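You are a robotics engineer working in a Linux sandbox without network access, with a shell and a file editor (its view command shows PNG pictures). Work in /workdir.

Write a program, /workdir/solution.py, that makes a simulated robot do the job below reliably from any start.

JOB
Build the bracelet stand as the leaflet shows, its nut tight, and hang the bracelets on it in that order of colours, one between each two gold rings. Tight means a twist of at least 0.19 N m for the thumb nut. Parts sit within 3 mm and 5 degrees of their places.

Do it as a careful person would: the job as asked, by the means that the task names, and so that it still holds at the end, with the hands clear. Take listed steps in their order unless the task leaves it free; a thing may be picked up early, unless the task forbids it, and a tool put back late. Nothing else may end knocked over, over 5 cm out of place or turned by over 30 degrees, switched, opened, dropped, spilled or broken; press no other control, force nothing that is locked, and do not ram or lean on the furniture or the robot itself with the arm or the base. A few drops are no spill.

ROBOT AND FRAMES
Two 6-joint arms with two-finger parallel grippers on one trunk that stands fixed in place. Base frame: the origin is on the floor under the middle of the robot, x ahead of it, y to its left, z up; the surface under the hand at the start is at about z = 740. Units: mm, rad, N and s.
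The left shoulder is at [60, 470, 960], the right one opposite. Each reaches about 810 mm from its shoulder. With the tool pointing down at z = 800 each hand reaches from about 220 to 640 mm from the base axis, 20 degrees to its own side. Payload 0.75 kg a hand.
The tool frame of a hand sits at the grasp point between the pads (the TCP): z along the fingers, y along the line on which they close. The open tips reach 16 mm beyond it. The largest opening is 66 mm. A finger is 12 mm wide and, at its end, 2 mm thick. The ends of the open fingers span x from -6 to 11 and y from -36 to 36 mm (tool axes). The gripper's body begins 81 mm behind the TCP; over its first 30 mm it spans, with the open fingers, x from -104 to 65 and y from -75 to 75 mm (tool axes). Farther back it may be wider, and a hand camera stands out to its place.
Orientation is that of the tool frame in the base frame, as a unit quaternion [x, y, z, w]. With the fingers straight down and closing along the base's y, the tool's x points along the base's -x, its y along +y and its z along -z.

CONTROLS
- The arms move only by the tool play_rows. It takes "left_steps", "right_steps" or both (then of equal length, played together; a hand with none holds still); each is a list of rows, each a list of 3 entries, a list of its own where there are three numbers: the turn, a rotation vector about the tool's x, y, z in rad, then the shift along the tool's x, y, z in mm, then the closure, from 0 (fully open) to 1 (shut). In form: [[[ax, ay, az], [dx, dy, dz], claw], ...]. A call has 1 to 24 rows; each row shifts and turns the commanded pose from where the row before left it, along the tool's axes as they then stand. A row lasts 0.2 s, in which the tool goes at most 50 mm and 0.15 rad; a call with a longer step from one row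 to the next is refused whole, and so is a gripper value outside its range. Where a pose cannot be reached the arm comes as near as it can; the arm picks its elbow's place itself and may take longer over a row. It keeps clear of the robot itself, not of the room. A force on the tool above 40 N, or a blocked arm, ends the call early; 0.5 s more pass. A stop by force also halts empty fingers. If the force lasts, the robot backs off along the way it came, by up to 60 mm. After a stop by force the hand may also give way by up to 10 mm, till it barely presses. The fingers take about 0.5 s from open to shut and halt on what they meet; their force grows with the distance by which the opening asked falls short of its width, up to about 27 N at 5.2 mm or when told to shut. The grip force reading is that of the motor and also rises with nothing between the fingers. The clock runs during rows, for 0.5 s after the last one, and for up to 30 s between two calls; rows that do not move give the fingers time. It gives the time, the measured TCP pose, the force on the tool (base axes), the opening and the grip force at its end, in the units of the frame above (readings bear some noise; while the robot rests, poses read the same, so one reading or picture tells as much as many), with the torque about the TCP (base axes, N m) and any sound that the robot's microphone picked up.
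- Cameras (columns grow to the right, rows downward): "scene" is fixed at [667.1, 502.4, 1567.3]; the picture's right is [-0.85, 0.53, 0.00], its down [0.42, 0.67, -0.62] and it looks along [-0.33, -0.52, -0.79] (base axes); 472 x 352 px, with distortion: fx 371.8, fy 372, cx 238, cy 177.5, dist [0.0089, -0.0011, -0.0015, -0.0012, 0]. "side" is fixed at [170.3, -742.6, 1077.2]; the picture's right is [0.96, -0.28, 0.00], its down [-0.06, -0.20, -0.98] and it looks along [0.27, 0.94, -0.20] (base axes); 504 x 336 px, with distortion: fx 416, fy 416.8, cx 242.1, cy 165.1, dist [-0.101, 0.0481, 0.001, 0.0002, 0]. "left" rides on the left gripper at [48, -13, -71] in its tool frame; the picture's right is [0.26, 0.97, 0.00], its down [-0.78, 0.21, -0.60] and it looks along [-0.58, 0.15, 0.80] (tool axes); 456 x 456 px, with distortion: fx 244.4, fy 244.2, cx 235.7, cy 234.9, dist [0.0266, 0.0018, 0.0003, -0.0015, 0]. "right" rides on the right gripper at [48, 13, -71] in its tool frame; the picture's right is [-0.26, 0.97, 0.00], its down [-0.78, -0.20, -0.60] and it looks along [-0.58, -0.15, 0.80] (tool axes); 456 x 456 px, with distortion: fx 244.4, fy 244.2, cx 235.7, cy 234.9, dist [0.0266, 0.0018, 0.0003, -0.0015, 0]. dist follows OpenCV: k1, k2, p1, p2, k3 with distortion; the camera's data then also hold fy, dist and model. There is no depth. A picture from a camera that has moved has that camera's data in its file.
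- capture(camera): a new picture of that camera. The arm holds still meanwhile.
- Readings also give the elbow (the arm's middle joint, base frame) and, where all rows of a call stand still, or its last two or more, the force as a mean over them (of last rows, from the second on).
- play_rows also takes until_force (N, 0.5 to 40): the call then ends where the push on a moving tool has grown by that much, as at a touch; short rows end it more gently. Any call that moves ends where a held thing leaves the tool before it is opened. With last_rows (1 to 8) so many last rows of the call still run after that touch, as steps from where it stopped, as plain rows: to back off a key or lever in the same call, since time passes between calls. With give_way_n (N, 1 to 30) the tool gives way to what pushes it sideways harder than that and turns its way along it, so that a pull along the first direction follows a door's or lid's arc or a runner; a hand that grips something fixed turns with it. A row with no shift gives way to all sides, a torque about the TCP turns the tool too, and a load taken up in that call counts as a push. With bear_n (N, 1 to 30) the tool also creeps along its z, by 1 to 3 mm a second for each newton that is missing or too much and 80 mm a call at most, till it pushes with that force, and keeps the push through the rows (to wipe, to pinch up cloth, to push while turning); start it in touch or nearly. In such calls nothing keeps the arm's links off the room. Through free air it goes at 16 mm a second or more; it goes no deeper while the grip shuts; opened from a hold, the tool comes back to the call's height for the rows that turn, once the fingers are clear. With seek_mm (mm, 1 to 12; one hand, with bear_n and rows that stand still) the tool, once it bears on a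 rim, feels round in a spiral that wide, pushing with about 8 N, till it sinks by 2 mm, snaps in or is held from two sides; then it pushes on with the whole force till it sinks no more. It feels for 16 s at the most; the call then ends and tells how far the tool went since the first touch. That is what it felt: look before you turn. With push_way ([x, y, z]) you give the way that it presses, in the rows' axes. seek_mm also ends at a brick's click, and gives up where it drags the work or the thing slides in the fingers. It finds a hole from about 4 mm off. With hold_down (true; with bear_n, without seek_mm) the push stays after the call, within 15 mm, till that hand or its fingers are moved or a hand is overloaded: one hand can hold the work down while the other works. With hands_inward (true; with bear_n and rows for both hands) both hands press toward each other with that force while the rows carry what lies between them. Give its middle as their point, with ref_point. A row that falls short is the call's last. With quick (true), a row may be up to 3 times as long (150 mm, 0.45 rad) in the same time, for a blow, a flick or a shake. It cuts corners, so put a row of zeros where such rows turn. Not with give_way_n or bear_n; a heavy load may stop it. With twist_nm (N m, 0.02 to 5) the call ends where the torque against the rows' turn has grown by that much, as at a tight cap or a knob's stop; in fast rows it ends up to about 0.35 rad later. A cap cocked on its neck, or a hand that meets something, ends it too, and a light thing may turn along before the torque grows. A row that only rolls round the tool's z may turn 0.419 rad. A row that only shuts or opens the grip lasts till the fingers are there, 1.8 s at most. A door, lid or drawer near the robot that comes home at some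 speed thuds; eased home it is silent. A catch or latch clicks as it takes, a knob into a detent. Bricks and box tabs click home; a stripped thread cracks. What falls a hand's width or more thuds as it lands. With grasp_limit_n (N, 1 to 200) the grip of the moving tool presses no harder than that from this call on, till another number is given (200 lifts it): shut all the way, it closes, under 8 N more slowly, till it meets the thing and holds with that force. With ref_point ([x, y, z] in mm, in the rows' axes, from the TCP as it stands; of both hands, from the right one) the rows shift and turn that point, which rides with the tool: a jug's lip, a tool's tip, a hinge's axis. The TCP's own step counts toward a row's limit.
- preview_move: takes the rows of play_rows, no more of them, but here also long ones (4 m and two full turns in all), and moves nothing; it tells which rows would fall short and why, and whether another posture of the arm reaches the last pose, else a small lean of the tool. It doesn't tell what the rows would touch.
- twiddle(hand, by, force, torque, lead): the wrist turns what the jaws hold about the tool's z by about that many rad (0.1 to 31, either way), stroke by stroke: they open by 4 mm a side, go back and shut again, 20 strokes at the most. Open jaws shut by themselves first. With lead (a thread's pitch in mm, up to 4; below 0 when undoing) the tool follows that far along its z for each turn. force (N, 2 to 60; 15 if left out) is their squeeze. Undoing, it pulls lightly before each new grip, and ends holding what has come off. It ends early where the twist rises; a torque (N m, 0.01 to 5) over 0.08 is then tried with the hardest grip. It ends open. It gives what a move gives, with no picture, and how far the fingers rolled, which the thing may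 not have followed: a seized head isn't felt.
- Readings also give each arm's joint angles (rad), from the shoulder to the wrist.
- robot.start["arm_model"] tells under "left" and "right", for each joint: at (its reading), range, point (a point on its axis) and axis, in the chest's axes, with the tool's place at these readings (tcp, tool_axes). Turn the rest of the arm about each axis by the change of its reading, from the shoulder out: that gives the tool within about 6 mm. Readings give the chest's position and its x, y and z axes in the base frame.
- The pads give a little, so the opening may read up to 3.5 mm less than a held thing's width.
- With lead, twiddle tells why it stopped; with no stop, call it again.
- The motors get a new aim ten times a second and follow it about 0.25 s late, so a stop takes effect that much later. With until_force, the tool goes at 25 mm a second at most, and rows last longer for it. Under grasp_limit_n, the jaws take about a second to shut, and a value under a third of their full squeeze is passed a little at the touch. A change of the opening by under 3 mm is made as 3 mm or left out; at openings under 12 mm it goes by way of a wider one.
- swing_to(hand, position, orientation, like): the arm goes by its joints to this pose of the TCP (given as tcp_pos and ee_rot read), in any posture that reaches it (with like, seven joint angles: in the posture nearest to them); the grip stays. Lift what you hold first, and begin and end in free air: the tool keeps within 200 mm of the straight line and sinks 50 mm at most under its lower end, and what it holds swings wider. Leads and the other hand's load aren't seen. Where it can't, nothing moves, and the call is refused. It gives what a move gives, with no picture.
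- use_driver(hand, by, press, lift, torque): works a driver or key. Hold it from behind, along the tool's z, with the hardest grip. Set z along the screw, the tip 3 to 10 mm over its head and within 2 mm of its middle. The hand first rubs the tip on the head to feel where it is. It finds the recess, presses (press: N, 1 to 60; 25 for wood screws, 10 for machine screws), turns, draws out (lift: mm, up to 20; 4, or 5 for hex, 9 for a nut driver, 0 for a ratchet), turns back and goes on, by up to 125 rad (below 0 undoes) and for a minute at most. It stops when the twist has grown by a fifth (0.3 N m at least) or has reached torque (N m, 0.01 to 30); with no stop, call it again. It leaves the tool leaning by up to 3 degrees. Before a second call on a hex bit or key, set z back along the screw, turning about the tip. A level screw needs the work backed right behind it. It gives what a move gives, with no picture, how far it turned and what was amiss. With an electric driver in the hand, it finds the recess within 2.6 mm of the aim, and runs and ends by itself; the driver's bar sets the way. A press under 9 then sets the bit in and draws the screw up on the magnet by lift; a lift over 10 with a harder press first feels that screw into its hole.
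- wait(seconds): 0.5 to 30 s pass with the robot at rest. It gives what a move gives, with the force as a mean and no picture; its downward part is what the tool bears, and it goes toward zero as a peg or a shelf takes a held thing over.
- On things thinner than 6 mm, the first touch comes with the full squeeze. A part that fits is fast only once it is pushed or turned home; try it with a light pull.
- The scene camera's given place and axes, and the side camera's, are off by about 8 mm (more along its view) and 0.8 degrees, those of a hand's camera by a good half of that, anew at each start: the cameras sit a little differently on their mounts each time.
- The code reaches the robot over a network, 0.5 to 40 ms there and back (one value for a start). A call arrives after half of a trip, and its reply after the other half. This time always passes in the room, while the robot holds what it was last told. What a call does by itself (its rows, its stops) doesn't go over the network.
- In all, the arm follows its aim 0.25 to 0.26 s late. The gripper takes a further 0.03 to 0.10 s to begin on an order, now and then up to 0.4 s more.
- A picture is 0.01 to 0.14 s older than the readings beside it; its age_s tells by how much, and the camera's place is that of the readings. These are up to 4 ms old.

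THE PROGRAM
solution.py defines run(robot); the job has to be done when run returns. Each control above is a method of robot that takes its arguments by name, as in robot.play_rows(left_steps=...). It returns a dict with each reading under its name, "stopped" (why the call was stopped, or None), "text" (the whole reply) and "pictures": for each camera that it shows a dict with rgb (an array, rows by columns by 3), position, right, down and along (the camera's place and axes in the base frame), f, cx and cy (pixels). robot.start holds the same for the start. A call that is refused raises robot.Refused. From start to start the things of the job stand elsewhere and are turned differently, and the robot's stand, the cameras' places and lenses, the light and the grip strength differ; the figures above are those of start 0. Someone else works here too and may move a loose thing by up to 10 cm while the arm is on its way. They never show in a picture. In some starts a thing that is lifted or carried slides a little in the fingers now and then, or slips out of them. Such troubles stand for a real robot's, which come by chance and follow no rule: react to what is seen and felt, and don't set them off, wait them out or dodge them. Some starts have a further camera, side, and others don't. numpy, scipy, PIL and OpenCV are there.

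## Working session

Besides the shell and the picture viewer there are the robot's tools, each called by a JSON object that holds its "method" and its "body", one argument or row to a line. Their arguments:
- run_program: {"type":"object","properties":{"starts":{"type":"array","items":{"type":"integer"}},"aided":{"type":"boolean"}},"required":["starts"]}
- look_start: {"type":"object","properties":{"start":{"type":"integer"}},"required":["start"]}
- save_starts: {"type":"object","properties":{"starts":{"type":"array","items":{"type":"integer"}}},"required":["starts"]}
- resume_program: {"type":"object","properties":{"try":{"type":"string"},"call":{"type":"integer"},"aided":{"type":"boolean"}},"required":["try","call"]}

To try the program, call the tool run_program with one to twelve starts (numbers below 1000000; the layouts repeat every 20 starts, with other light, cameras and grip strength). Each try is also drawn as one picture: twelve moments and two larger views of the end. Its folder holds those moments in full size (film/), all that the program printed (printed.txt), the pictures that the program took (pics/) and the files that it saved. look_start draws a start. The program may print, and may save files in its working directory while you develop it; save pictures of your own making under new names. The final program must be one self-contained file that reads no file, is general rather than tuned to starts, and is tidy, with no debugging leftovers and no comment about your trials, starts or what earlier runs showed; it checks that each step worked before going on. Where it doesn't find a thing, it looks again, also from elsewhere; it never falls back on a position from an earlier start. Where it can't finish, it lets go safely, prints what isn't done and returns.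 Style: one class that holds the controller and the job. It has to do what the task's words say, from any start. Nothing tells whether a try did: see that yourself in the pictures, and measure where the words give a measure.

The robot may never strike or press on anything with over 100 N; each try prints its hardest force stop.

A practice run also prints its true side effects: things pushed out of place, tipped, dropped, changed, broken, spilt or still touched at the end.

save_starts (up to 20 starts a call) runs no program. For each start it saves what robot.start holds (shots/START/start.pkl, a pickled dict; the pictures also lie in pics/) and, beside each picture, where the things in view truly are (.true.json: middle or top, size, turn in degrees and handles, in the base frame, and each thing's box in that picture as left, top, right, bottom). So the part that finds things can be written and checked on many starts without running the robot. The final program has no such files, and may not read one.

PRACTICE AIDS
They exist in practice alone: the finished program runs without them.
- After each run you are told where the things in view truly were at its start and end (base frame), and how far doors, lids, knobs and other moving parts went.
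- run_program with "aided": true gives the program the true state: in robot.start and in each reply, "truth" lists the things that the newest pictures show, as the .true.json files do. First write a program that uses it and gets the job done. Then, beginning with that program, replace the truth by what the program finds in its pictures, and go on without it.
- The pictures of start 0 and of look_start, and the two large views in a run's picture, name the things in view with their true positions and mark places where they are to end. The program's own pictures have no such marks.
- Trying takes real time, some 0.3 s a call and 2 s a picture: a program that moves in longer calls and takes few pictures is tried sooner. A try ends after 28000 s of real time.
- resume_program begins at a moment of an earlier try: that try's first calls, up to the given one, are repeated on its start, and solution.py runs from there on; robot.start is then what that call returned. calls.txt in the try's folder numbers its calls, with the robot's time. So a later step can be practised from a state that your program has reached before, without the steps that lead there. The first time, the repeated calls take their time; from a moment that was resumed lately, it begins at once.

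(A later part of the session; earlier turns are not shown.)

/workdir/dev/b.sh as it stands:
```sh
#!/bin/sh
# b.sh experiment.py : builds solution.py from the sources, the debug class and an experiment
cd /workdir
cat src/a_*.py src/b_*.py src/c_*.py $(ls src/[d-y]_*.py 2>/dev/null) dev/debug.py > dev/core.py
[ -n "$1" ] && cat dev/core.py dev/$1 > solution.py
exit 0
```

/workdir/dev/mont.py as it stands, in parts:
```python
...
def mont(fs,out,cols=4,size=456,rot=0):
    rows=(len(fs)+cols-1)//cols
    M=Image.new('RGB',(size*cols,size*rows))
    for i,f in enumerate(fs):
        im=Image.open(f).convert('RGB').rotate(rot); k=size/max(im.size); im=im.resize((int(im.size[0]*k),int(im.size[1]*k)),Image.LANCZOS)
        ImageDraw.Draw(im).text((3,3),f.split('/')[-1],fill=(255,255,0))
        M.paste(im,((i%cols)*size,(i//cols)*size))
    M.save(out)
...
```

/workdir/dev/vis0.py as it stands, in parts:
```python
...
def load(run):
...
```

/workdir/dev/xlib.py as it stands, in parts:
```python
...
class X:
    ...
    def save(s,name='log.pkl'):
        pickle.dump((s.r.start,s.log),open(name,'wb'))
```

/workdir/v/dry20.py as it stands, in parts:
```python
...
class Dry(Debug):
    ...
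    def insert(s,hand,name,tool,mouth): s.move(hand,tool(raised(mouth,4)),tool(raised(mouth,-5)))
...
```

View /workdir/runs/058_start101/film.png

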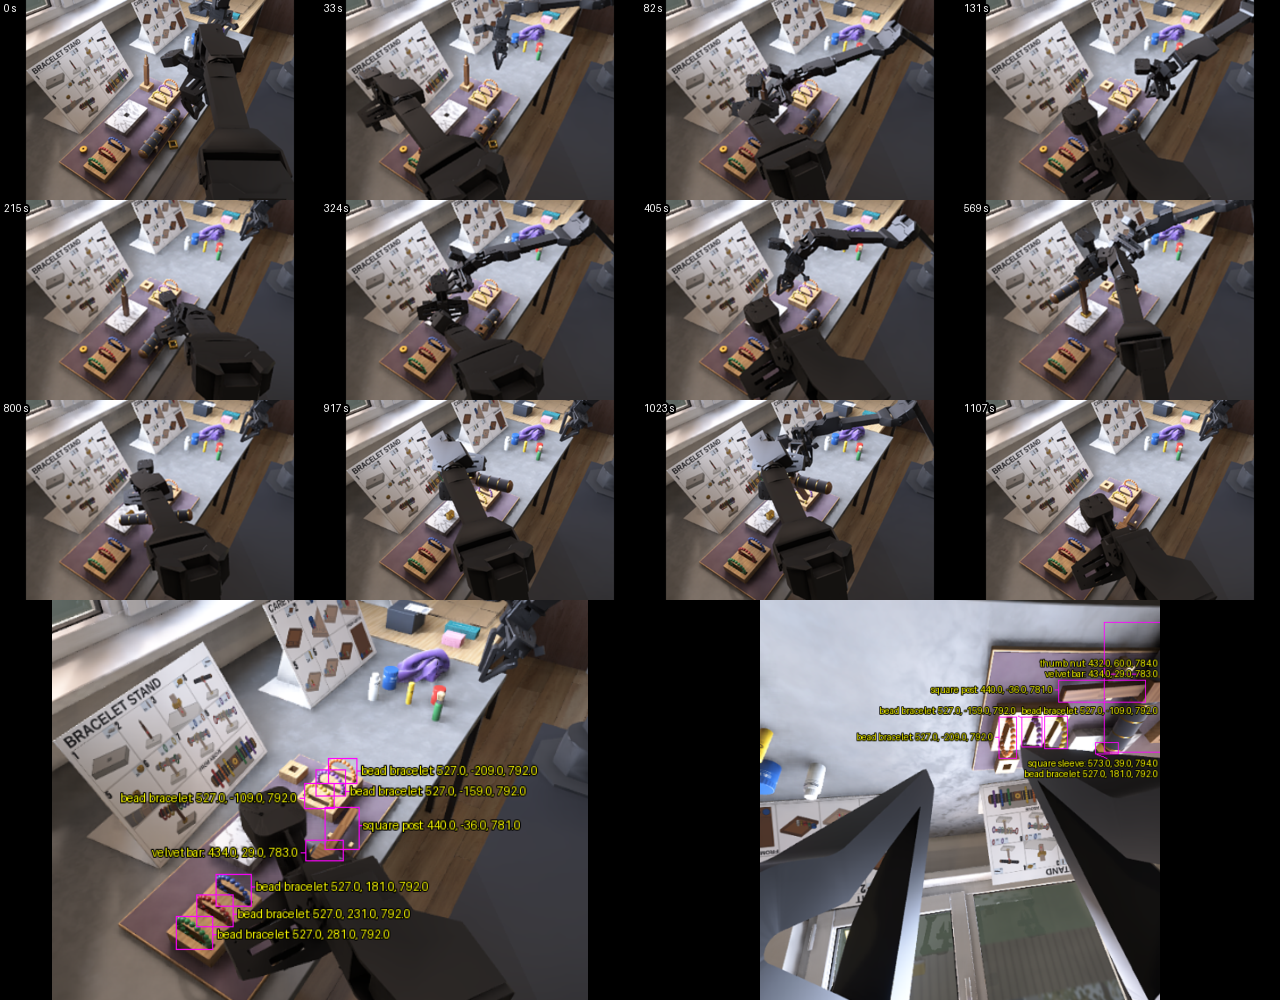

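```bash
cd /workdir && cat runs/058_start101/printed.txt; wc -l runs/058_start101/calls.txt; ls runs/058_start101/pics | grep png | wc -l; ls runs/058_start101/pics | tail -4; cat runs/058_start92/printed.txt
```

```text
Mishap: the sleeve is not where it should be.
Mishap: a place is out of reach.
Mishap: a place is out of reach.
Mishap: a place is out of reach.
Mishap: the nut cannot be handed over.
Mishap: the nut is not where it should be.
Mishap: the nut is not where it should be.
Mishap: the nut is not where it should be.
Mishap: stopped in row 2 (left hand): the held thing left the tool; the commanded pose is now the measured one.
Mishap: the fingers missed the nut.
Stopped: the fingers missed the nut. Not done: screwing the nut tight, hanging the green bracelet, hanging the yellow bracelet, hanging the blue bracelet, hanging the orange bracelet, hanging the purple bracelet, hanging the red bracelet, looking the stand over.
478 runs/058_start101/calls.txt
235
514_left.json
514_left.png
518_left.json
518_left.png
Mishap: the nut has slipped out of the fingers.
Mishap: the nut lies where no hand can take it.
Mishap: the nut lies where no hand can take it.
Mishap: the nut lies where no hand can take it.
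Mishap: the nut lies where no hand can take it.
Mishap: the nut lies where no hand can take it.
Mishap: the nut lies where no hand can take it.
Mishap: the nut lies where no hand can take it.
Stopped: the nut lies where no hand can take it. Not done: screwing the nut tight, hanging the green bracelet, hanging the yellow bracelet, hanging the blue bracelet, hanging the orange bracelet, hanging the purple bracelet, hanging the red bracelet, looking the stand over.
```

```bash
cd /workdir && awk '$2>480 && $2<830' runs/058_start101/calls.txt | awk '{printf "%s:%s%s ", $1,$2,substr($4,1,1)}'; ls runs/058_start101/pics | grep png | tr '\n' ' ' | sed 's/.png//g; s/_left/l/g; s/_right/r/g; s/_scene/s/g'
```

```text
216:481.4p 217:481.4c 218:481.6c 219:486.2p 220:486.3c 221:486.4c 222:488.5p 223:488.5c 224:488.7c 225:490.8p 226:490.8c 227:491.2c 228:493.1p 229:493.1c 230:493.3c 231:494.7p 232:494.8c 233:495.0c 234:497.8p 235:497.8c 236:498.0c 237:503.9p 238:506.0p 239:507.2p 240:513.0p 241:514.0p 242:514.0c 243:516.4p 244:520.3p 245:520.3c 246:523.0p 247:523.0c 248:526.3p 249:526.3c 250:528.2p 251:528.2c 252:531.9p 253:531.9c 254:537.9p 255:541.5p 256:541.5c 257:548.6p 258:550.1p 259:550.1c 260:550.3c 261:553.0p 262:553.0c 263:553.2c 264:555.3p 265:555.3c 266:556.1c 267:559.0p 268:559.0c 269:559.5c 270:562.3p 271:562.4c 272:563.0c 273:565.7p 274:565.7c 275:565.9c 276:568.8p 277:568.8c 278:569.4c 279:572.3p 280:572.4c 281:573.0c 282:575.6p 283:575.7c 284:576.3c 285:579.2p 286:579.3c 287:580.2c 288:585.8p 289:585.8c 290:586.7c 291:589.6p 292:589.6c 293:590.3c 294:593.1p 295:593.1c 296:593.4c 297:598.9p 298:598.9c 299:599.5c 300:602.4p 301:602.4c 302:603.3c 303:607.2p 304:607.2c 305:608.2c 306:611.4p 307:611.4c 308:612.2c 309:615.9p 310:615.9c 311:616.8c 312:619.9p 313:620.0c 314:620.7c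 315:624.1p 316:624.1c 317:625.0c 318:628.0p 319:628.0c 320:629.0c 321:632.9p 322:632.9c 323:633.7c 324:639.4p 325:639.4c 326:640.1c 327:643.8p 328:643.8c 329:644.6c 330:649.0p 331:649.0c 332:649.7c 333:653.5p 334:653.5c 335:654.2c 336:658.6p 337:658.7c 338:659.4c 339:663.0p 340:663.0c 341:663.8c 342:668.5p 343:668.5c 344:669.3c 345:672.8p 346:672.8c 347:673.6c 348:678.1p 349:678.1c 350:678.9c 351:684.3p 352:684.4c 353:685.3c 354:688.8p 355:688.8c 356:689.6c 357:693.9p 358:694.0c 359:694.9c 360:698.0p 361:698.0c 362:699.1c 363:702.2p 364:702.3c 365:703.4c 366:706.5p 367:706.5c 368:707.5c 369:712.0p 370:712.0c 371:712.9c 372:717.2p 373:717.3c 374:718.2c 375:723.0p 376:723.0c 377:724.0c 378:729.5p 379:729.5c 380:730.5c 381:732.6p 382:738.3p 383:740.0p 384:740.1c 385:749.0p 386:752.8p 387:752.8c 388:753.7c 389:755.4p 390:761.3p 391:765.0p 392:765.0c 393:800.4p 394:803.5p 395:803.6c 396:806.0p 397:806.1c 000l 000r 000s 000_side 001s 005l 008r 012l 016r 019l 021r 029r 031r 034r 036r 039r 041r 045l 046r 048l 049r 052l 053r 055l 056r 059l 060r 062l 063r 066l 067r 073l 075l 083r 092l 094l 097l 102l 104l 107l 113l 115l 118l 120l 125l 127l 129l 137r 139r 141r 143r 145r 149r 152l 153r 155l 156r 158l 159r 162l 163r 165l 166r 168l 169r 171l 172r 174l 175r 177l 178r 183r 192r 194r 201r 203r 205r 212l 214l 216l 218l 220l 222l 224l 228l 231l 232r 234l 235r 237l 238r 240l 241r 243l 244r 246l 247r 249l 250r 253l 254r 256l 257r 259l 260r 262l 263r 265l 266r 268l 269r 271l 272r 279l 282l 284l 286l 288l 290l 294l 297l 298r 300l 301r 303l 304r 306l 307r 309l 310r 312l 313r 316l 317r 319l 320r 322l 323r 325l 326r 328l 329r 331l 332r 334l 335r 338l 339r 341l 342r 344l 345r 347l 348r 350l 351r 353l 354r 356l 357r 359l 360r 363l 364r 366l 367r 369l 370r 372l 373r 375l 376r 378l 379r 381l 382r 385l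 386r 388l 389r 391l 392r 394l 395r 397l 398r 400l 401r 403l 404r 406l 407r 410l 411r 413l 414r 416l 417r 419l 420r 422l 423r 427l 431l 432r 436l 440l 442l 444l 445s 449r 453l 454s 456l 457s 461r 465l 466s 469l 473r 478l 481l 482s 486r 488r 489s 491r 492s 494r 496r 506l 508l 511l 514l 518l 
```

```bash
cd /workdir && cat dev/mont.py; python - <<'E'
import sys
sys.path.insert(0,'dev')
from mont import mont
fs=['294_left','297_left','298_right','303_left','304_right','309_left','310_right','316_left','317_right','325_left','326_right','338_left','339_right','350_left','351_right','363_left','364_right','385_left','386_right','410_left','411_right','422_left','423_right','427_left']
mont(['runs/058_start101/pics/%s.png'%f for f in fs],'v/a.png',6,300,300)
E
```

```text
import sys,glob
from PIL import Image, ImageDraw
def mont(fs,out,cols=4,size=456,rot=0):
    rows=(len(fs)+cols-1)//cols
    M=Image.new('RGB',(size*cols,size*rows))
    for i,f in enumerate(fs):
        im=Image.open(f).convert('RGB').rotate(rot); k=size/max(im.size); im=im.resize((int(im.size[0]*k),int(im.size[1]*k)),Image.LANCZOS)
        ImageDraw.Draw(im).text((3,3),f.split('/')[-1],fill=(255,255,0))
        M.paste(im,((i%cols)*size,(i//cols)*size))
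    M.save(out)
if __name__=='__main__':
    fs=[f for f in sorted(glob.glob(sys.argv[1])) if '000_' not in f]
    a,b=int(sys.argv[2]),int(sys.argv[3])
    mont(fs[a:b],'/workdir/v/a.png',int(sys.argv[4]) if len(sys.argv)>4 else 4,int(sys.argv[5]) if len(sys.argv)>5 else 456)
```

View /workdir/v/a.png

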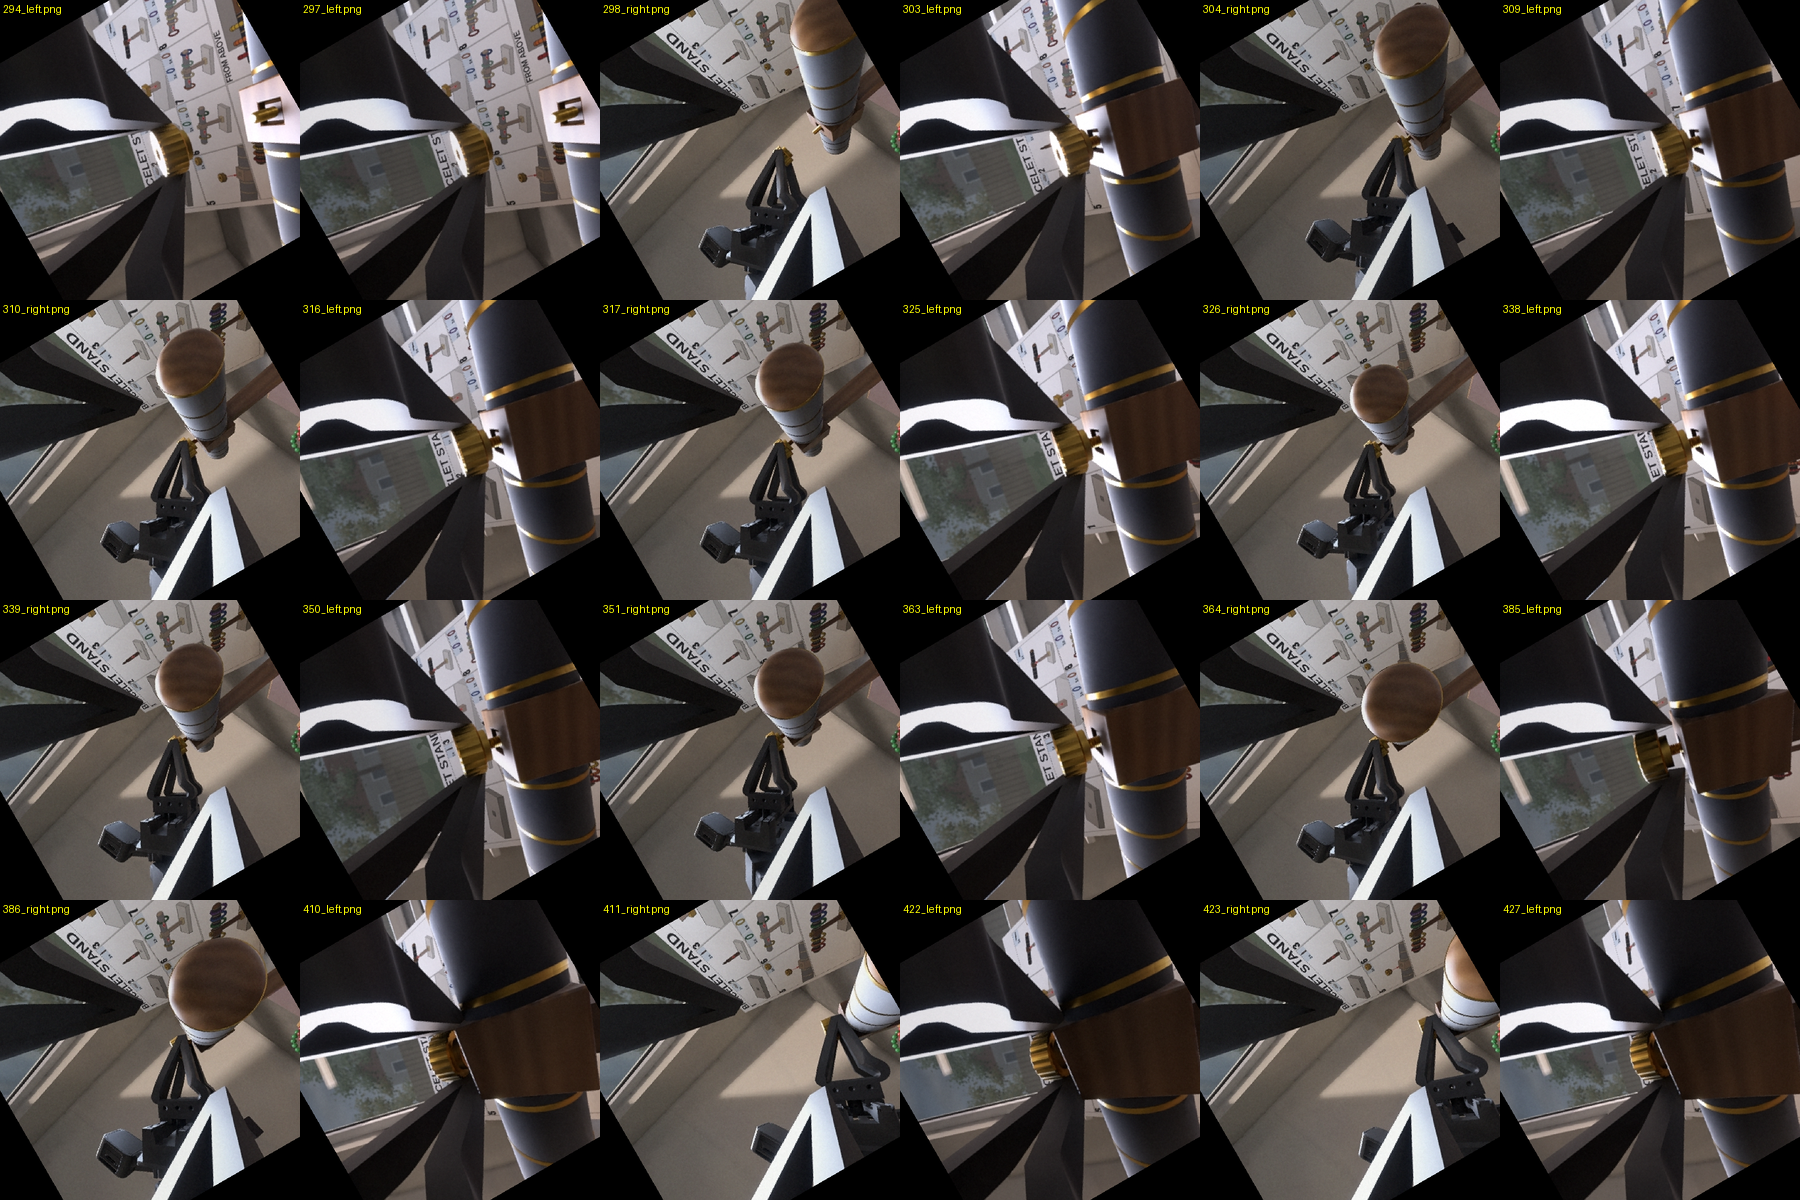

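```bash
cd /workdir && python - <<'E'
from PIL import Image, ImageDraw
import json
fs=[300,303,306,309,312,316,319,322,325,328,331,334]
M=Image.new('RGB',(6*300,4*300))
for i,f in enumerate(fs):
    a=Image.open('runs/058_start101/pics/%d_left.png'%f).convert('RGB').rotate(180)
    b=Image.open('runs/058_start101/pics/%d_right.png'%(f+1)).convert('RGB').rotate(180)
    if i==2: a.save('v/l.png'); b.save('v/r.png')
    j=json.load(open('runs/058_start101/pics/%d_left.json'%f)); print(f,j['position'])
    a=a.crop((140,160,300,320)).resize((300,300),Image.LANCZOS); b=b.crop((180,190,270,280)).resize((300,300),Image.LANCZOS)
    ImageDraw.Draw(a).text((3,3),str(f),fill=(255,255,0))
    M.paste(a,((i%6)*300,(i//6)*600)); M.paste(b,((i%6)*300,(i//6)*600+300))
M.save('v/a.png')
E
grep -n "MOUTHS\|COURSES\|NUT_SEAT" -A6 src/a_geometry.py | head -80
```

```text
300 [499.8, 3.7, 973.3]
303 [499.0, 4.3, 989.2]
306 [506.1, 5.1, 992.2]
309 [507.4, 6.8, 999.9]
312 [509.6, 9.8, 997.5]
316 [509.4, 13.1, 1003.2]
319 [512.2, 18.4, 1004.4]
322 [514.1, 21.7, 1009.7]
325 [521.9, 27.3, 1012.3]
328 [514.7, 12.7, 1002.6]
331 [512.5, 13.0, 1004.4]
334 [516.7, 12.9, 1002.5]
280:NUT_SEAT, HANGING = 28., -8.
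281-RACK_X, RACK_TOP, RING_HEIGHT = -8., 28., 40.
282-SLOTS = [pose((RACK_X, y, RING_HEIGHT), turn(0, np.pi / BEADS, 0))
283-         for y in (145, 195, 245, -145, -195, -245)]
284-ON_BOARD = {'foot': (60, 0, FOOT_HEIGHT), 'post': (103, -210, 2), 'bar': (-105, 0, 28)}
285-
286-
--
432:COURSES = {'post': heights(25, 0, -HOLE_DEPTH),
433-           'sleeve': heights(STUD_TOP + 30, STUD_TOP + 10, STUD_TOP - 15, SHAFT_TOP + 8,
434-                             110, 70, 40, HOLE_DEPTH + 8),
435-           'bar': heights(STUD_TOP + 45, STUD_TOP + 25, TENON_TOP + 20, 175, 162, SHAFT_TOP + 20),
436-           'nut': heights(65, 50, 38) + [pose((0, 0, 33)) @ spun(-yaw) for yaw in (0, 35, 70)]}
437:COURSES.update({name: [pose((0, y * np.sign(bay), 0)) for y in (170, 145, 116, abs(bay))]
438-                + [pose((0, bay, HANGING))] for name, bay in BAYS.items()})
439-
440-# For the parts that are pushed on: the pose of the course at which the two meet, what the free hand
441-# has to see of that, and its line of sight (its widest heading, its dip and its length).
442:MOUTHS = {'post': (1, corners(10, 10, (0.5, 40)), 60, 30, 140),
443-          'sleeve': (3, corners(16, 16, (115, 165)), 80, 10, 140),
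444-          'bar': (2, corners(20, 17, (150, 215)), 20, 0, 150),
445-          'nut': (2, corners(13, 13, (22, 55)), 70, 5, 120)}
446-
447-
448-# ---------------------------------------------------------------- keeping clear
```

View /workdir/v/a.png

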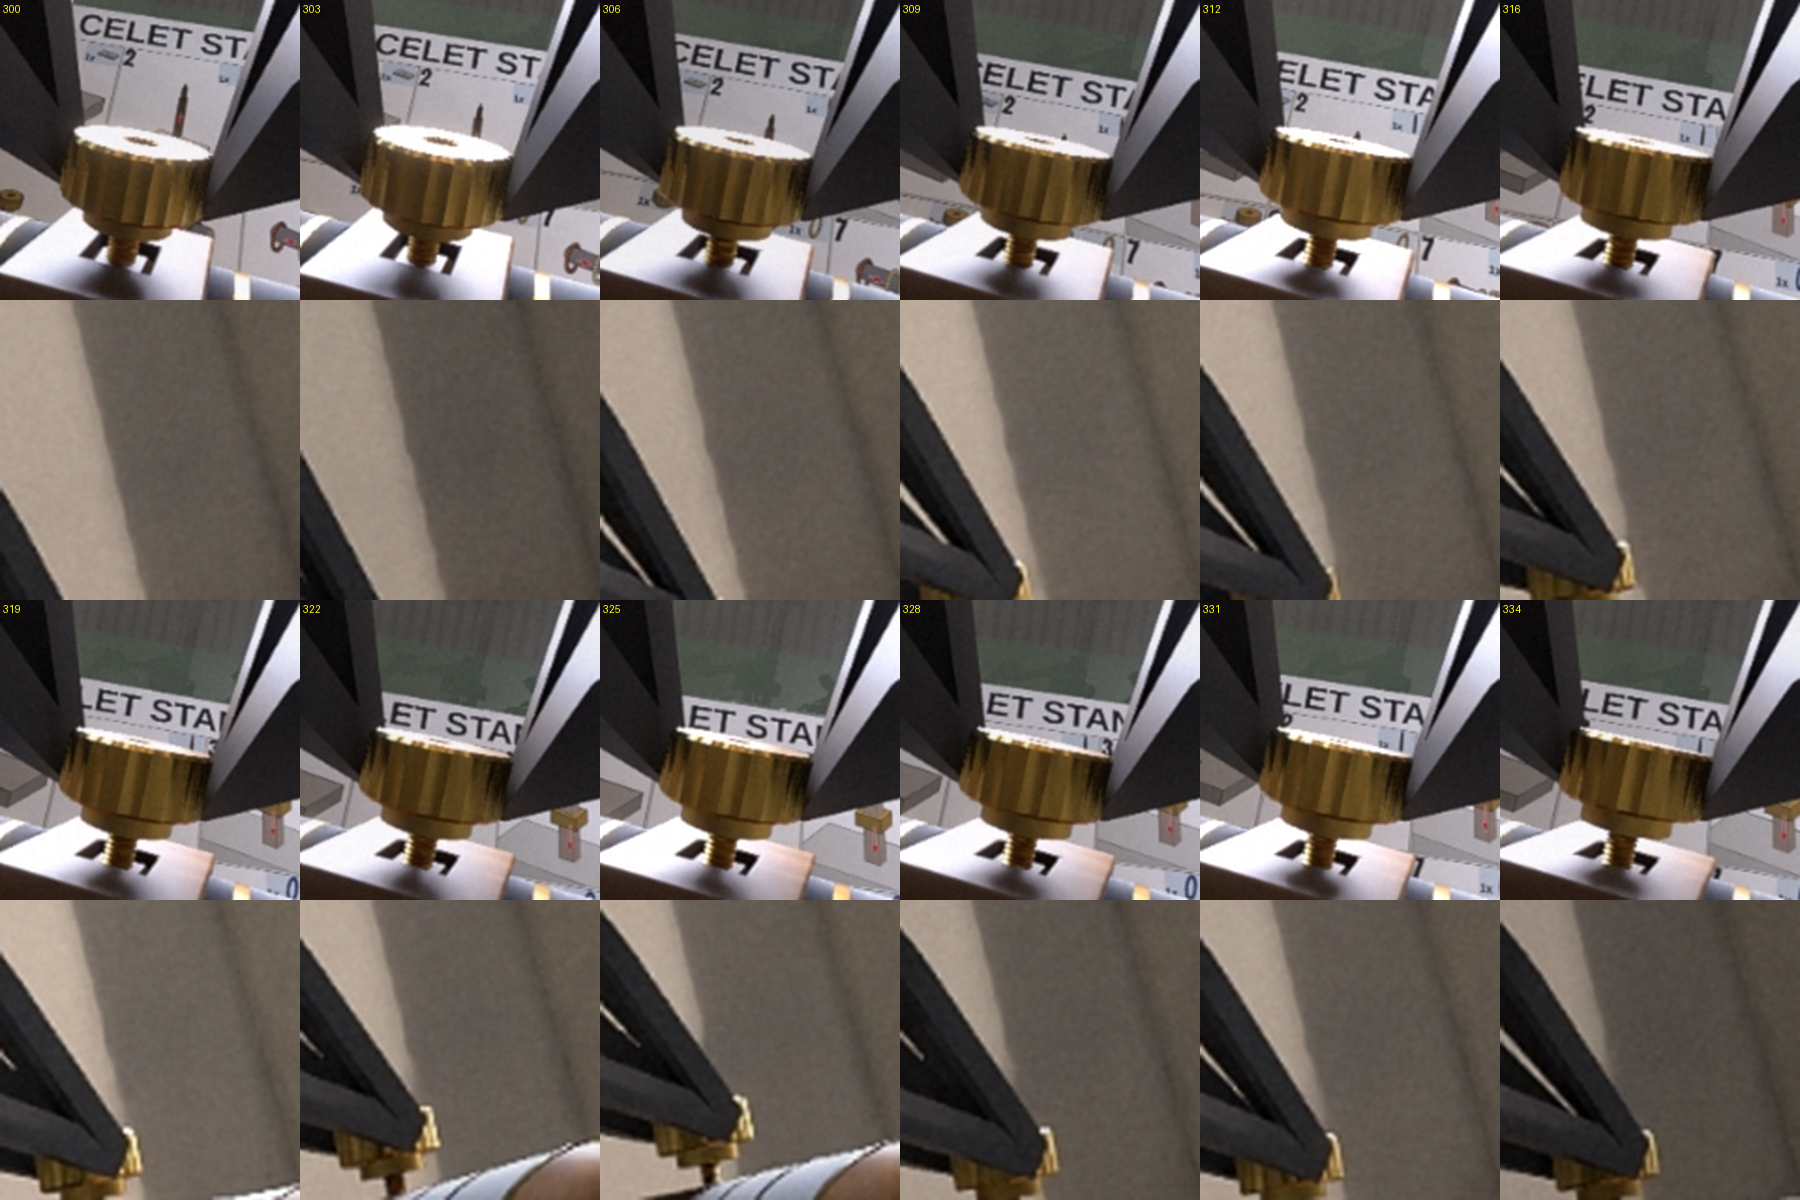

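```bash
cd /workdir && python - <<'E'
import sys,json
sys.path.insert(0,'dev')
from mont import mont
fs=['288_left','290_left','294_left','297_left','298_right','300_left','301_right','304_right']
for f in fs:
    j=json.load(open('runs/058_start101/pics/%s.json'%f)); print(f,j['position'],j['along'])
mont(['runs/058_start101/pics/%s.png'%f for f in fs],'v/a.png',4,456,180)
E
```

```text
288_left [594.6, 325.2, 780.8] [0.3593, -0.9206, -0.1529]
290_left [594.3, 325.2, 824.2] [0.3571, -0.9204, -0.1588]
294_left [505.3, 8.4, 1012.0] [0.9824, 0.1827, -0.0375]
297_left [505.3, 8.4, 1012.0] [0.9824, 0.1827, -0.0375]
298_right [508.8, -167.0, 964.1] [0.4681, 0.8569, 0.216]
300_left [499.8, 3.7, 973.3] [0.9821, 0.1787, -0.0597]
301_right [508.8, -167.0, 964.1] [0.4681, 0.8569, 0.2161]
304_right [508.8, -167.0, 964.1] [0.4681, 0.8568, 0.2161]
```

View /workdir/v/a.png

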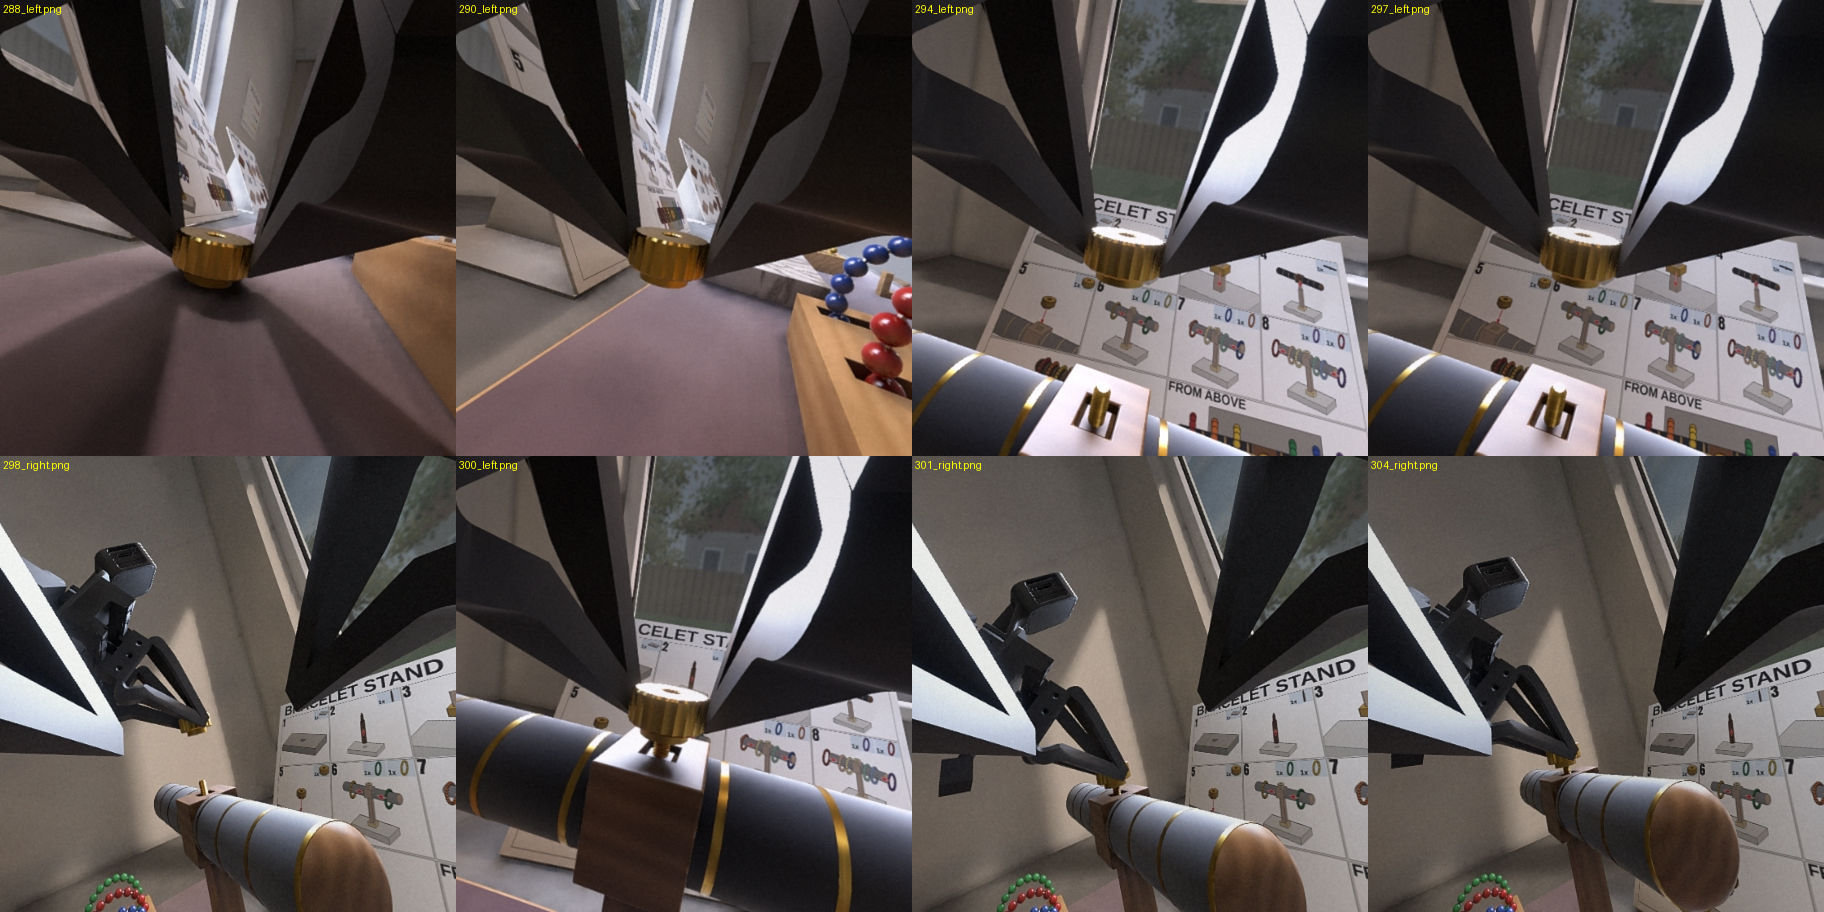

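```bash
cd /workdir && for d in runs/058_start{88,89,90,94,97,98,106,107}; do rm -rf $d/pics; done; sh dev/b.sh x_full.py; du -sh runs; tail -3 solution.py
```

```text
868M	runs
    b,pic=restore(path); b.moves=[]; b.t0=time.process_time(); b.robot=Counted(robot); b.robot.start=pickle.load(open(os.path.dirname(path)+'/start.pkl','rb')); b.robot.calls=calls
    print('resumed at',calls,b.reading['clock'],robot.start.get('clock')); return b
def run(robot): trial(Debug(robot),lambda b:b.work())
```

{"method": "run_program", "body": {
  "starts": [101,91,96,92],
  "aided": true
}}

```text
start 101: the program ran to its end; ended at 1578 s after 907 calls; force stops 0; side effects: none; picture: runs/059_start101/film.png
truly, at the start (base frame, mm): square post middle [638.0, -175.0, 846.0], turned -90.0 degrees; square sleeve middle [370.0, 42.0, 748.0], turned 132.0 degrees; velvet bar middle [430.0, 35.0, 780.0], turned -90.0 degrees; bead bracelet middle [527.0, 230.0, 792.0], turned -178.0 degrees; bead bracelet middle [527.0, -210.0, 792.0], turned -178.0 degrees; bead bracelet middle [527.0, -110.0, 792.0], turned -178.0 degrees; bead bracelet middle [527.0, 280.0, 792.0], turned -178.0 degrees; bead bracelet middle [527.0, 180.0, 792.0], turned -178.0 degrees; bead bracelet middle [527.0, -160.0, 792.0], turned -178.0 degrees; thumb nut middle [631.0, 245.0, 760.0], turned -30.0 degrees; bracelet board middle [535.0, 35.0, 761.0], turned -90.0 degrees; marble foot middle [595.0, 35.0, 765.0], turned -90.0 degrees
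truly, at the end (base frame, mm): square post middle [595.0, 35.0, 850.0], turned -90.0 degrees; square sleeve middle [595.0, 35.0, 786.0], turned 179.0 degrees; velvet bar middle [595.0, 35.0, 913.0], turned -91.0 degrees; bead bracelet middle [596.0, 140.0, 905.0], turned -1.0 degrees; bead bracelet middle [595.0, 107.0, 905.0], turned 180.0 degrees; bead bracelet middle [596.0, 75.0, 905.0], turned -180.0 degrees; bead bracelet middle [594.0, -5.0, 905.0], turned 178.0 degrees; bead bracelet middle [594.0, -36.0, 905.0], turned 178.0 degrees; bead bracelet middle [593.0, -68.0, 905.0], turned -3.0 degrees; thumb nut middle [595.0, 35.0, 941.0], turned -172.0 degrees
cpu 124.150337998

start 91: the program ran to its end; ended at 1716 s after 1033 calls; force stops 4, the hardest at 40 N; side effects: none; picture: runs/059_start91/film.png
truly, at the start (base frame, mm): square post middle [538.0, -175.0, 846.0], turned -90.0 degrees; square sleeve middle [427.0, 324.0, 760.0], turned -13.0 degrees; velvet bar middle [330.0, 35.0, 780.0], turned -90.0 degrees; bead bracelet middle [427.0, 230.0, 792.0], turned -171.0 degrees; bead bracelet middle [427.0, -210.0, 792.0], turned -171.0 degrees; bead bracelet middle [427.0, -110.0, 792.0], turned -171.0 degrees; bead bracelet middle [427.0, 280.0, 792.0], turned -171.0 degrees; bead bracelet middle [427.0, 180.0, 792.0], turned -171.0 degrees; bead bracelet middle [427.0, -160.0, 792.0], turned -171.0 degrees; thumb nut middle [546.0, 260.0, 760.0], turned -81.0 degrees; bracelet board middle [435.0, 35.0, 761.0], turned -90.0 degrees; marble foot middle [495.0, 35.0, 765.0], turned -90.0 degrees; bracelet stand leaflet middle [732.0, 117.0, 873.0], turned -84.0 degrees
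truly, at the end (base frame, mm): square post middle [492.0, 36.0, 850.0], turned -92.0 degrees; square sleeve middle [492.0, 36.0, 786.0], turned 89.0 degrees; velvet bar middle [492.0, 36.0, 913.0], turned -95.0 degrees; bead bracelet middle [500.0, 139.0, 905.0], turned -3.0 degrees; bead bracelet middle [498.0, 106.0, 905.0], turned 176.0 degrees; bead bracelet middle [496.0, 74.0, 905.0], turned 176.0 degrees; bead bracelet middle [490.0, -3.0, 905.0], turned 175.0 degrees; bead bracelet middle [488.0, -34.0, 905.0], turned 175.0 degrees; bead bracelet middle [484.0, -66.0, 905.0], turned -6.0 degrees; thumb nut middle [492.0, 36.0, 941.0], turned -84.0 degrees
Mishap: stopped in row 6 (left hand): the force on the tool passed its limit at 40 N (the readings are from after the stop); the commanded pose is now the measured one.
[ 237.0] TROUBLE bar stopped in row 6 (left hand): the force on the tool passed its limit at 40 N (the readings are from after the stop); the commanded pose is now the measured one ['mount:1942', 'lower:1919', 'bring:1902', 'fetch:1845', 'pick_up:1774', 'take:1734', 'close_in:1719', 'move:1245', 'trace:1236', 'follow:2292', 'follow:1203', 'play:2286', 'play:1160']
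Mishap: stopped in row 7 (left hand): the force on the tool passed its limit at 40 N (the readings are from after the stop); the commanded pose is now the measured one.
[ 270.1] TROUBLE bar stopped in row 7 (left hand): the force on the tool passed its limit at 40 N (the readings are from after the stop); the commanded pose is now the measured one ['mount:1942', 'lower:1919', 'bring:1902', 'fetch:1845', 'pick_up:1774', 'take:1734', 'close_in:1719', 'move:1245', 'trace:1236', 'follow:2292', 'follow:1203', 'play:2286', 'play:1160']
Mishap: stopped in row 6 (left hand): the force on the tool passed its limit at 40 N (the readings are from after the stop); the commanded pose is now the measured one.
[ 302.5] TROUBLE bar stopped in row 6 (left hand): the force on the tool passed its limit at 40 N (the readings are from after the stop); the commanded pose is now the measured one ['mount:1942', 'lower:1919', 'bring:1902', 'fetch:1845', 'pick_up:1774', 'take:1734', 'close_in:1719', 'move:1245', 'trace:1236', 'follow:2292', 'follow:1203', 'play:2286', 'play:1160']
Mishap: stopped in row 6 (left hand): the force on the tool passed its limit at 40 N (the readings are from after the stop); the commanded pose is now the measured one.
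[ 337.2] TROUBLE bar stopped in row 6 (left hand): the force on the tool passed its limit at 40 N (the readings are from after the stop); the commanded pose is now the measured one ['mount:1942', 'lower:1919', 'bring:1902', 'fetch:1845', 'pick_up:1774', 'take:1734', 'close_in:1719', 'move:1245', 'trace:1236', 'follow:2292', 'follow:1203', 'play:2286', 'play:1160']
cpu 162.89697758699998

start 96: the program ran to its end; ended at 1493 s after 812 calls; force stops 0; side effects: none; picture: runs/059_start96/film.png
truly, at the start (base frame, mm): square post middle [638.0, -175.0, 846.0], turned -90.0 degrees; square sleeve middle [371.0, 32.0, 748.0], turned 61.0 degrees; velvet bar middle [430.0, 35.0, 780.0], turned -90.0 degrees; bead bracelet middle [527.0, 230.0, 792.0], turned -178.0 degrees; bead bracelet middle [527.0, -210.0, 792.0], turned -178.0 degrees; bead bracelet middle [527.0, -110.0, 792.0], turned -178.0 degrees; bead bracelet middle [527.0, 280.0, 792.0], turned -178.0 degrees; bead bracelet middle [527.0, 180.0, 792.0], turned -178.0 degrees; bead bracelet middle [527.0, -160.0, 792.0], turned -178.0 degrees; thumb nut middle [635.0, 260.0, 760.0], turned 90.0 degrees; bracelet board middle [535.0, 35.0, 761.0], turned -90.0 degrees; marble foot middle [595.0, 35.0, 765.0], turned -90.0 degrees
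truly, at the end (base frame, mm): square post middle [595.0, 35.0, 850.0], turned -90.0 degrees; square sleeve middle [595.0, 35.0, 786.0], turned 89.0 degrees; velvet bar middle [595.0, 35.0, 913.0], turned -90.0 degrees; bead bracelet middle [596.0, 139.0, 905.0], turned 2.0 degrees; bead bracelet middle [595.0, 107.0, 905.0], turned -180.0 degrees; bead bracelet middle [595.0, 75.0, 905.0], turned -180.0 degrees; bead bracelet middle [595.0, -4.0, 905.0], turned 178.0 degrees; bead bracelet middle [595.0, -36.0, 905.0], turned 179.0 degrees; bead bracelet middle [594.0, -68.0, 905.0], turned 0.0 degrees; thumb nut middle [595.0, 35.0, 941.0], turned 146.0 degrees
Mishap: a place is out of reach.
[ 101.1] TROUBLE post a place is out of reach ['mount:1942', 'lower:1925', 'move:1245', 'trace:1231', 'reaching:171']
Mishap: a place is out of reach.
[ 123.5] TROUBLE post a place is out of reach ['mount:1942', 'lower:1925', 'move:1245', 'trace:1231', 'reaching:171']
cpu 127.804722018

start 92: the program ran to its end; ended at 1356 s after 811 calls; force stops 0; side effects: none; picture: runs/059_start92/film.png
truly, at the start (base frame, mm): square post middle [538.0, -175.0, 846.0], turned -90.0 degrees; square sleeve middle [304.0, 223.0, 760.0], turned -95.0 degrees; velvet bar middle [330.0, 35.0, 780.0], turned -90.0 degrees; bead bracelet middle [427.0, 230.0, 792.0], turned -171.0 degrees; bead bracelet middle [427.0, -210.0, 792.0], turned -171.0 degrees; bead bracelet middle [427.0, -110.0, 792.0], turned -171.0 degrees; bead bracelet middle [427.0, 280.0, 792.0], turned -171.0 degrees; bead bracelet middle [427.0, 180.0, 792.0], turned -171.0 degrees; bead bracelet middle [427.0, -160.0, 792.0], turned -171.0 degrees; thumb nut middle [520.0, 263.0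, 760.0], turned 146.0 degrees; bracelet board middle [435.0, 35.0, 761.0], turned -90.0 degrees; marble foot middle [495.0, 35.0, 765.0], turned -90.0 degrees; bracelet stand leaflet middle [731.0, 85.0, 873.0], turned -98.0 degrees
truly, at the end (base frame, mm): square post middle [495.0, 36.0, 850.0], turned -92.0 degrees; square sleeve middle [495.0, 36.0, 786.0], turned -1.0 degrees; velvet bar middle [495.0, 36.0, 913.0], turned -89.0 degrees; bead bracelet middle [495.0, 140.0, 904.0], turned 1.0 degrees; bead bracelet middle [494.0, 108.0, 905.0], turned -178.0 degrees; bead bracelet middle [495.0, 75.0, 905.0], turned -179.0 degrees; bead bracelet middle [496.0, -2.0, 905.0], turned -180.0 degrees; bead bracelet middle [496.0, -35.0, 905.0], turned -180.0 degrees; bead bracelet middle [496.0, -68.0, 905.0], turned -1.0 degrees; thumb nut middle [495.0, 36.0, 941.0], turned -154.0 degrees; oil vial middle [445.0, -645.0, 774.0], turned -90.0 degrees
cpu 140.701203089
```

```bash
cd /workdir; cat dev/lg.sh; awk -F'[][]' '$2+0>205 && $2+0<275' runs/059_start91/log.txt | cut -c1-210
```

```text
#!/bin/sh
grep -v -e '  move' -e '  pic' /workdir/runs/$1/log.txt | cut -c1-${2:-150}
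[ 206.8]   pic 74 left  foot:0.90/79/1,1 post:0.89/92/0,0 sleeve:0.80/75/1,1
[ 206.8]   pic 75 right board:0.78/59/5,5 foot:0.98/20/0,0 post:0.76/56/1,1
[ 209.8]   move l 9 [457.  21. 825.] e [-1. -2. -5.  4. -4.  2.] [ 0.9 -2.8  3.3] F [4.1, -7.0, -3.9]
[ 209.8]   pic 76 left  board:0.60/24/0,0 foot:0.82/91/3,3 post:0.74/109/1,1 sleeve:0.73/65/0,0
[ 209.8]   pic 77 right board:0.62/39/9,9 foot:0.97/20/9,9 post:0.67/47/4,4
[ 209.8] LEFT sleeve [-0.09, -0.64, 27.94, -0.62, 0.14, 179.9]
[ 209.8] MARK sleeve call 139
[ 209.8] PICK bar left 9.5 [ 5.3 -0.1 -8.5] [-105.0, 0.0, 28.0, 0.0, 0.0, 0.0]
[ 219.0]   move r 32 [ 300. -340. 1057.] e [-6.  1.  4.  3. -2. -6.] [ 0.3 -1.1 -1.6] F [3.2, 1.6, 2.9]
[ 226.1]   move l 16 [303.  61. 830.] e [ -0.  -5.   6.  15.  -4. -13.] [1.  0.4 1.7] F [1.4, -5.8, -2.8]
[ 226.1]   pic 78 left  board:0.24/62/0,0 foot:0.56/36/53,30 post:0.81/67/3,3 bar:0.66/177/14,14 bar:0.66/177/10,10 post:0.80/72/2,2 foot:0.58/36/7,7 board:0.64/171/11,11
[ 229.5]   move l 9 [316.  62. 801.] e [ 1. -0. -1. -1.  3.  8.] [0.8 0.7 0.4] F [-2.3, 3.6, 2.2]
[ 229.5]   pic 79 left  board:0.62/155/13,13 foot:0.62/30/6,6 post:0.72/40/0,0 bar:0.65/204/2,2
[ 232.7]   move l 10 [324.  60. 786.] e [-13. -18.   1.  -9.  22.  34.] [-4.4 -1.7  8.1] F [-13.0, 16.5, 22.4]
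[ 232.7]   pic 80 left  board:0.61/142/6,6 foot:0.66/52/9,9 post:0.69/28/0,0 bar:0.59/200/0,0
[ 235.1]   move l 6 [325.  60. 786.] e [-14. -16.  -0.  -8.  23.  38.] [-4.2 -1.8  7.8] F [-15.6, 17.0, 28.5]
[ 235.1]   pic 81 left  board:0.59/139/4,4 foot:0.67/52/10,10 post:0.71/29/0,0 bar:0.58/197/1,1
[ 237.0]   TEXT stopped in row 6 (left hand): the force on the tool passed its limit at 40 N (the readings are from after the stop); the commanded pose is now the measured one
[ 237.0] TROUBLE bar stopped in row 6 (left hand): the force on the tool passed its limit at 40 N (the readings are from after the stop); the commanded pose is now the measured one ['mount:1942', 'lower:1919', 
[ 237.0] MARK trouble_bar1 call 151
[ 241.1]   move l 9 [303.  59. 819.] e [  8.  12.  -2.   5. -19. -38.] [ 2.8 -1.  -5.2] F [2.0, -5.1, -4.5]
[ 249.9]   move l 29 [ 303.  341. 1053.] e [ 25.   1.  22. -24. -22.  -2.] [ 0.9  2.6 -7.2] F [3.5, -1.7, 0.8]
[ 249.9] PICK bar left 9.5 [ 5.3 -0.1 -8.5] [-105.06, -0.02, 27.97, -0.04, 0.25, -0.01]
[ 259.4]   move l 29 [299.  57. 825.] e [ -9.   9. -11.  16.  -1. -13.] [-0.9 -5.3 -0.3] F [-2.5, 3.4, 2.5]
[ 259.4]   pic 82 left  board:0.27/64/0,0 foot:0.64/36/38,22 post:0.78/63/1,1 bar:0.66/178/12,12 bar:0.66/176/7,7 post:0.79/64/1,1 foot:0.68/38/4,4 board:0.61/156/3,3
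[ 262.6]   move l 8 [315.  60. 801.] e [-4.  4. -6.  9.  6. -9.] [ 0.3 -1.8  0.7] F [-2.3, 4.5, 0.9]
[ 262.6]   pic 83 left  board:0.64/156/6,6 foot:0.65/62/8,8 post:0.77/46/0,0 bar:0.65/203/2,2
[ 265.8]   move l 10 [323.  61. 784.] e [-13. -18.   9.  -2.  11.  16.] [-5.2 -1.1  6.5] F [-12.4, 17.7, 21.4]
[ 265.8]   pic 84 left  board:0.59/139/10,10 foot:0.62/48/12,12 post:0.78/32/0,0 bar:0.60/204/1,1
[ 268.1]   move l 5 [323.  60. 786.] e [-16. -17.   2.  -1.  18.  29.] [-5.2 -2.7  7.7] F [-15.1, 19.1, 26.5]
[ 268.1]   pic 85 left  board:0.61/141/8,8 foot:0.67/50/7,7 post:0.77/30/0,0 bar:0.58/194/0,0
[ 270.1]   TEXT stopped in row 7 (left hand): the force on the tool passed its limit at 40 N (the readings are from after the stop); the commanded pose is now the measured one
[ 270.1] TROUBLE bar stopped in row 7 (left hand): the force on the tool passed its limit at 40 N (the readings are from after the stop); the commanded pose is now the measured one ['mount:1942', 'lower:1919', 
[ 270.1] MARK trouble_bar2 call 167
[ 274.2]   move l 9 [305.  58. 823.] e [  9.   9.  -8.   3. -11. -13.] [ 4.  -1.6 -2. ] F [2.5, -4.7, -2.7]
```

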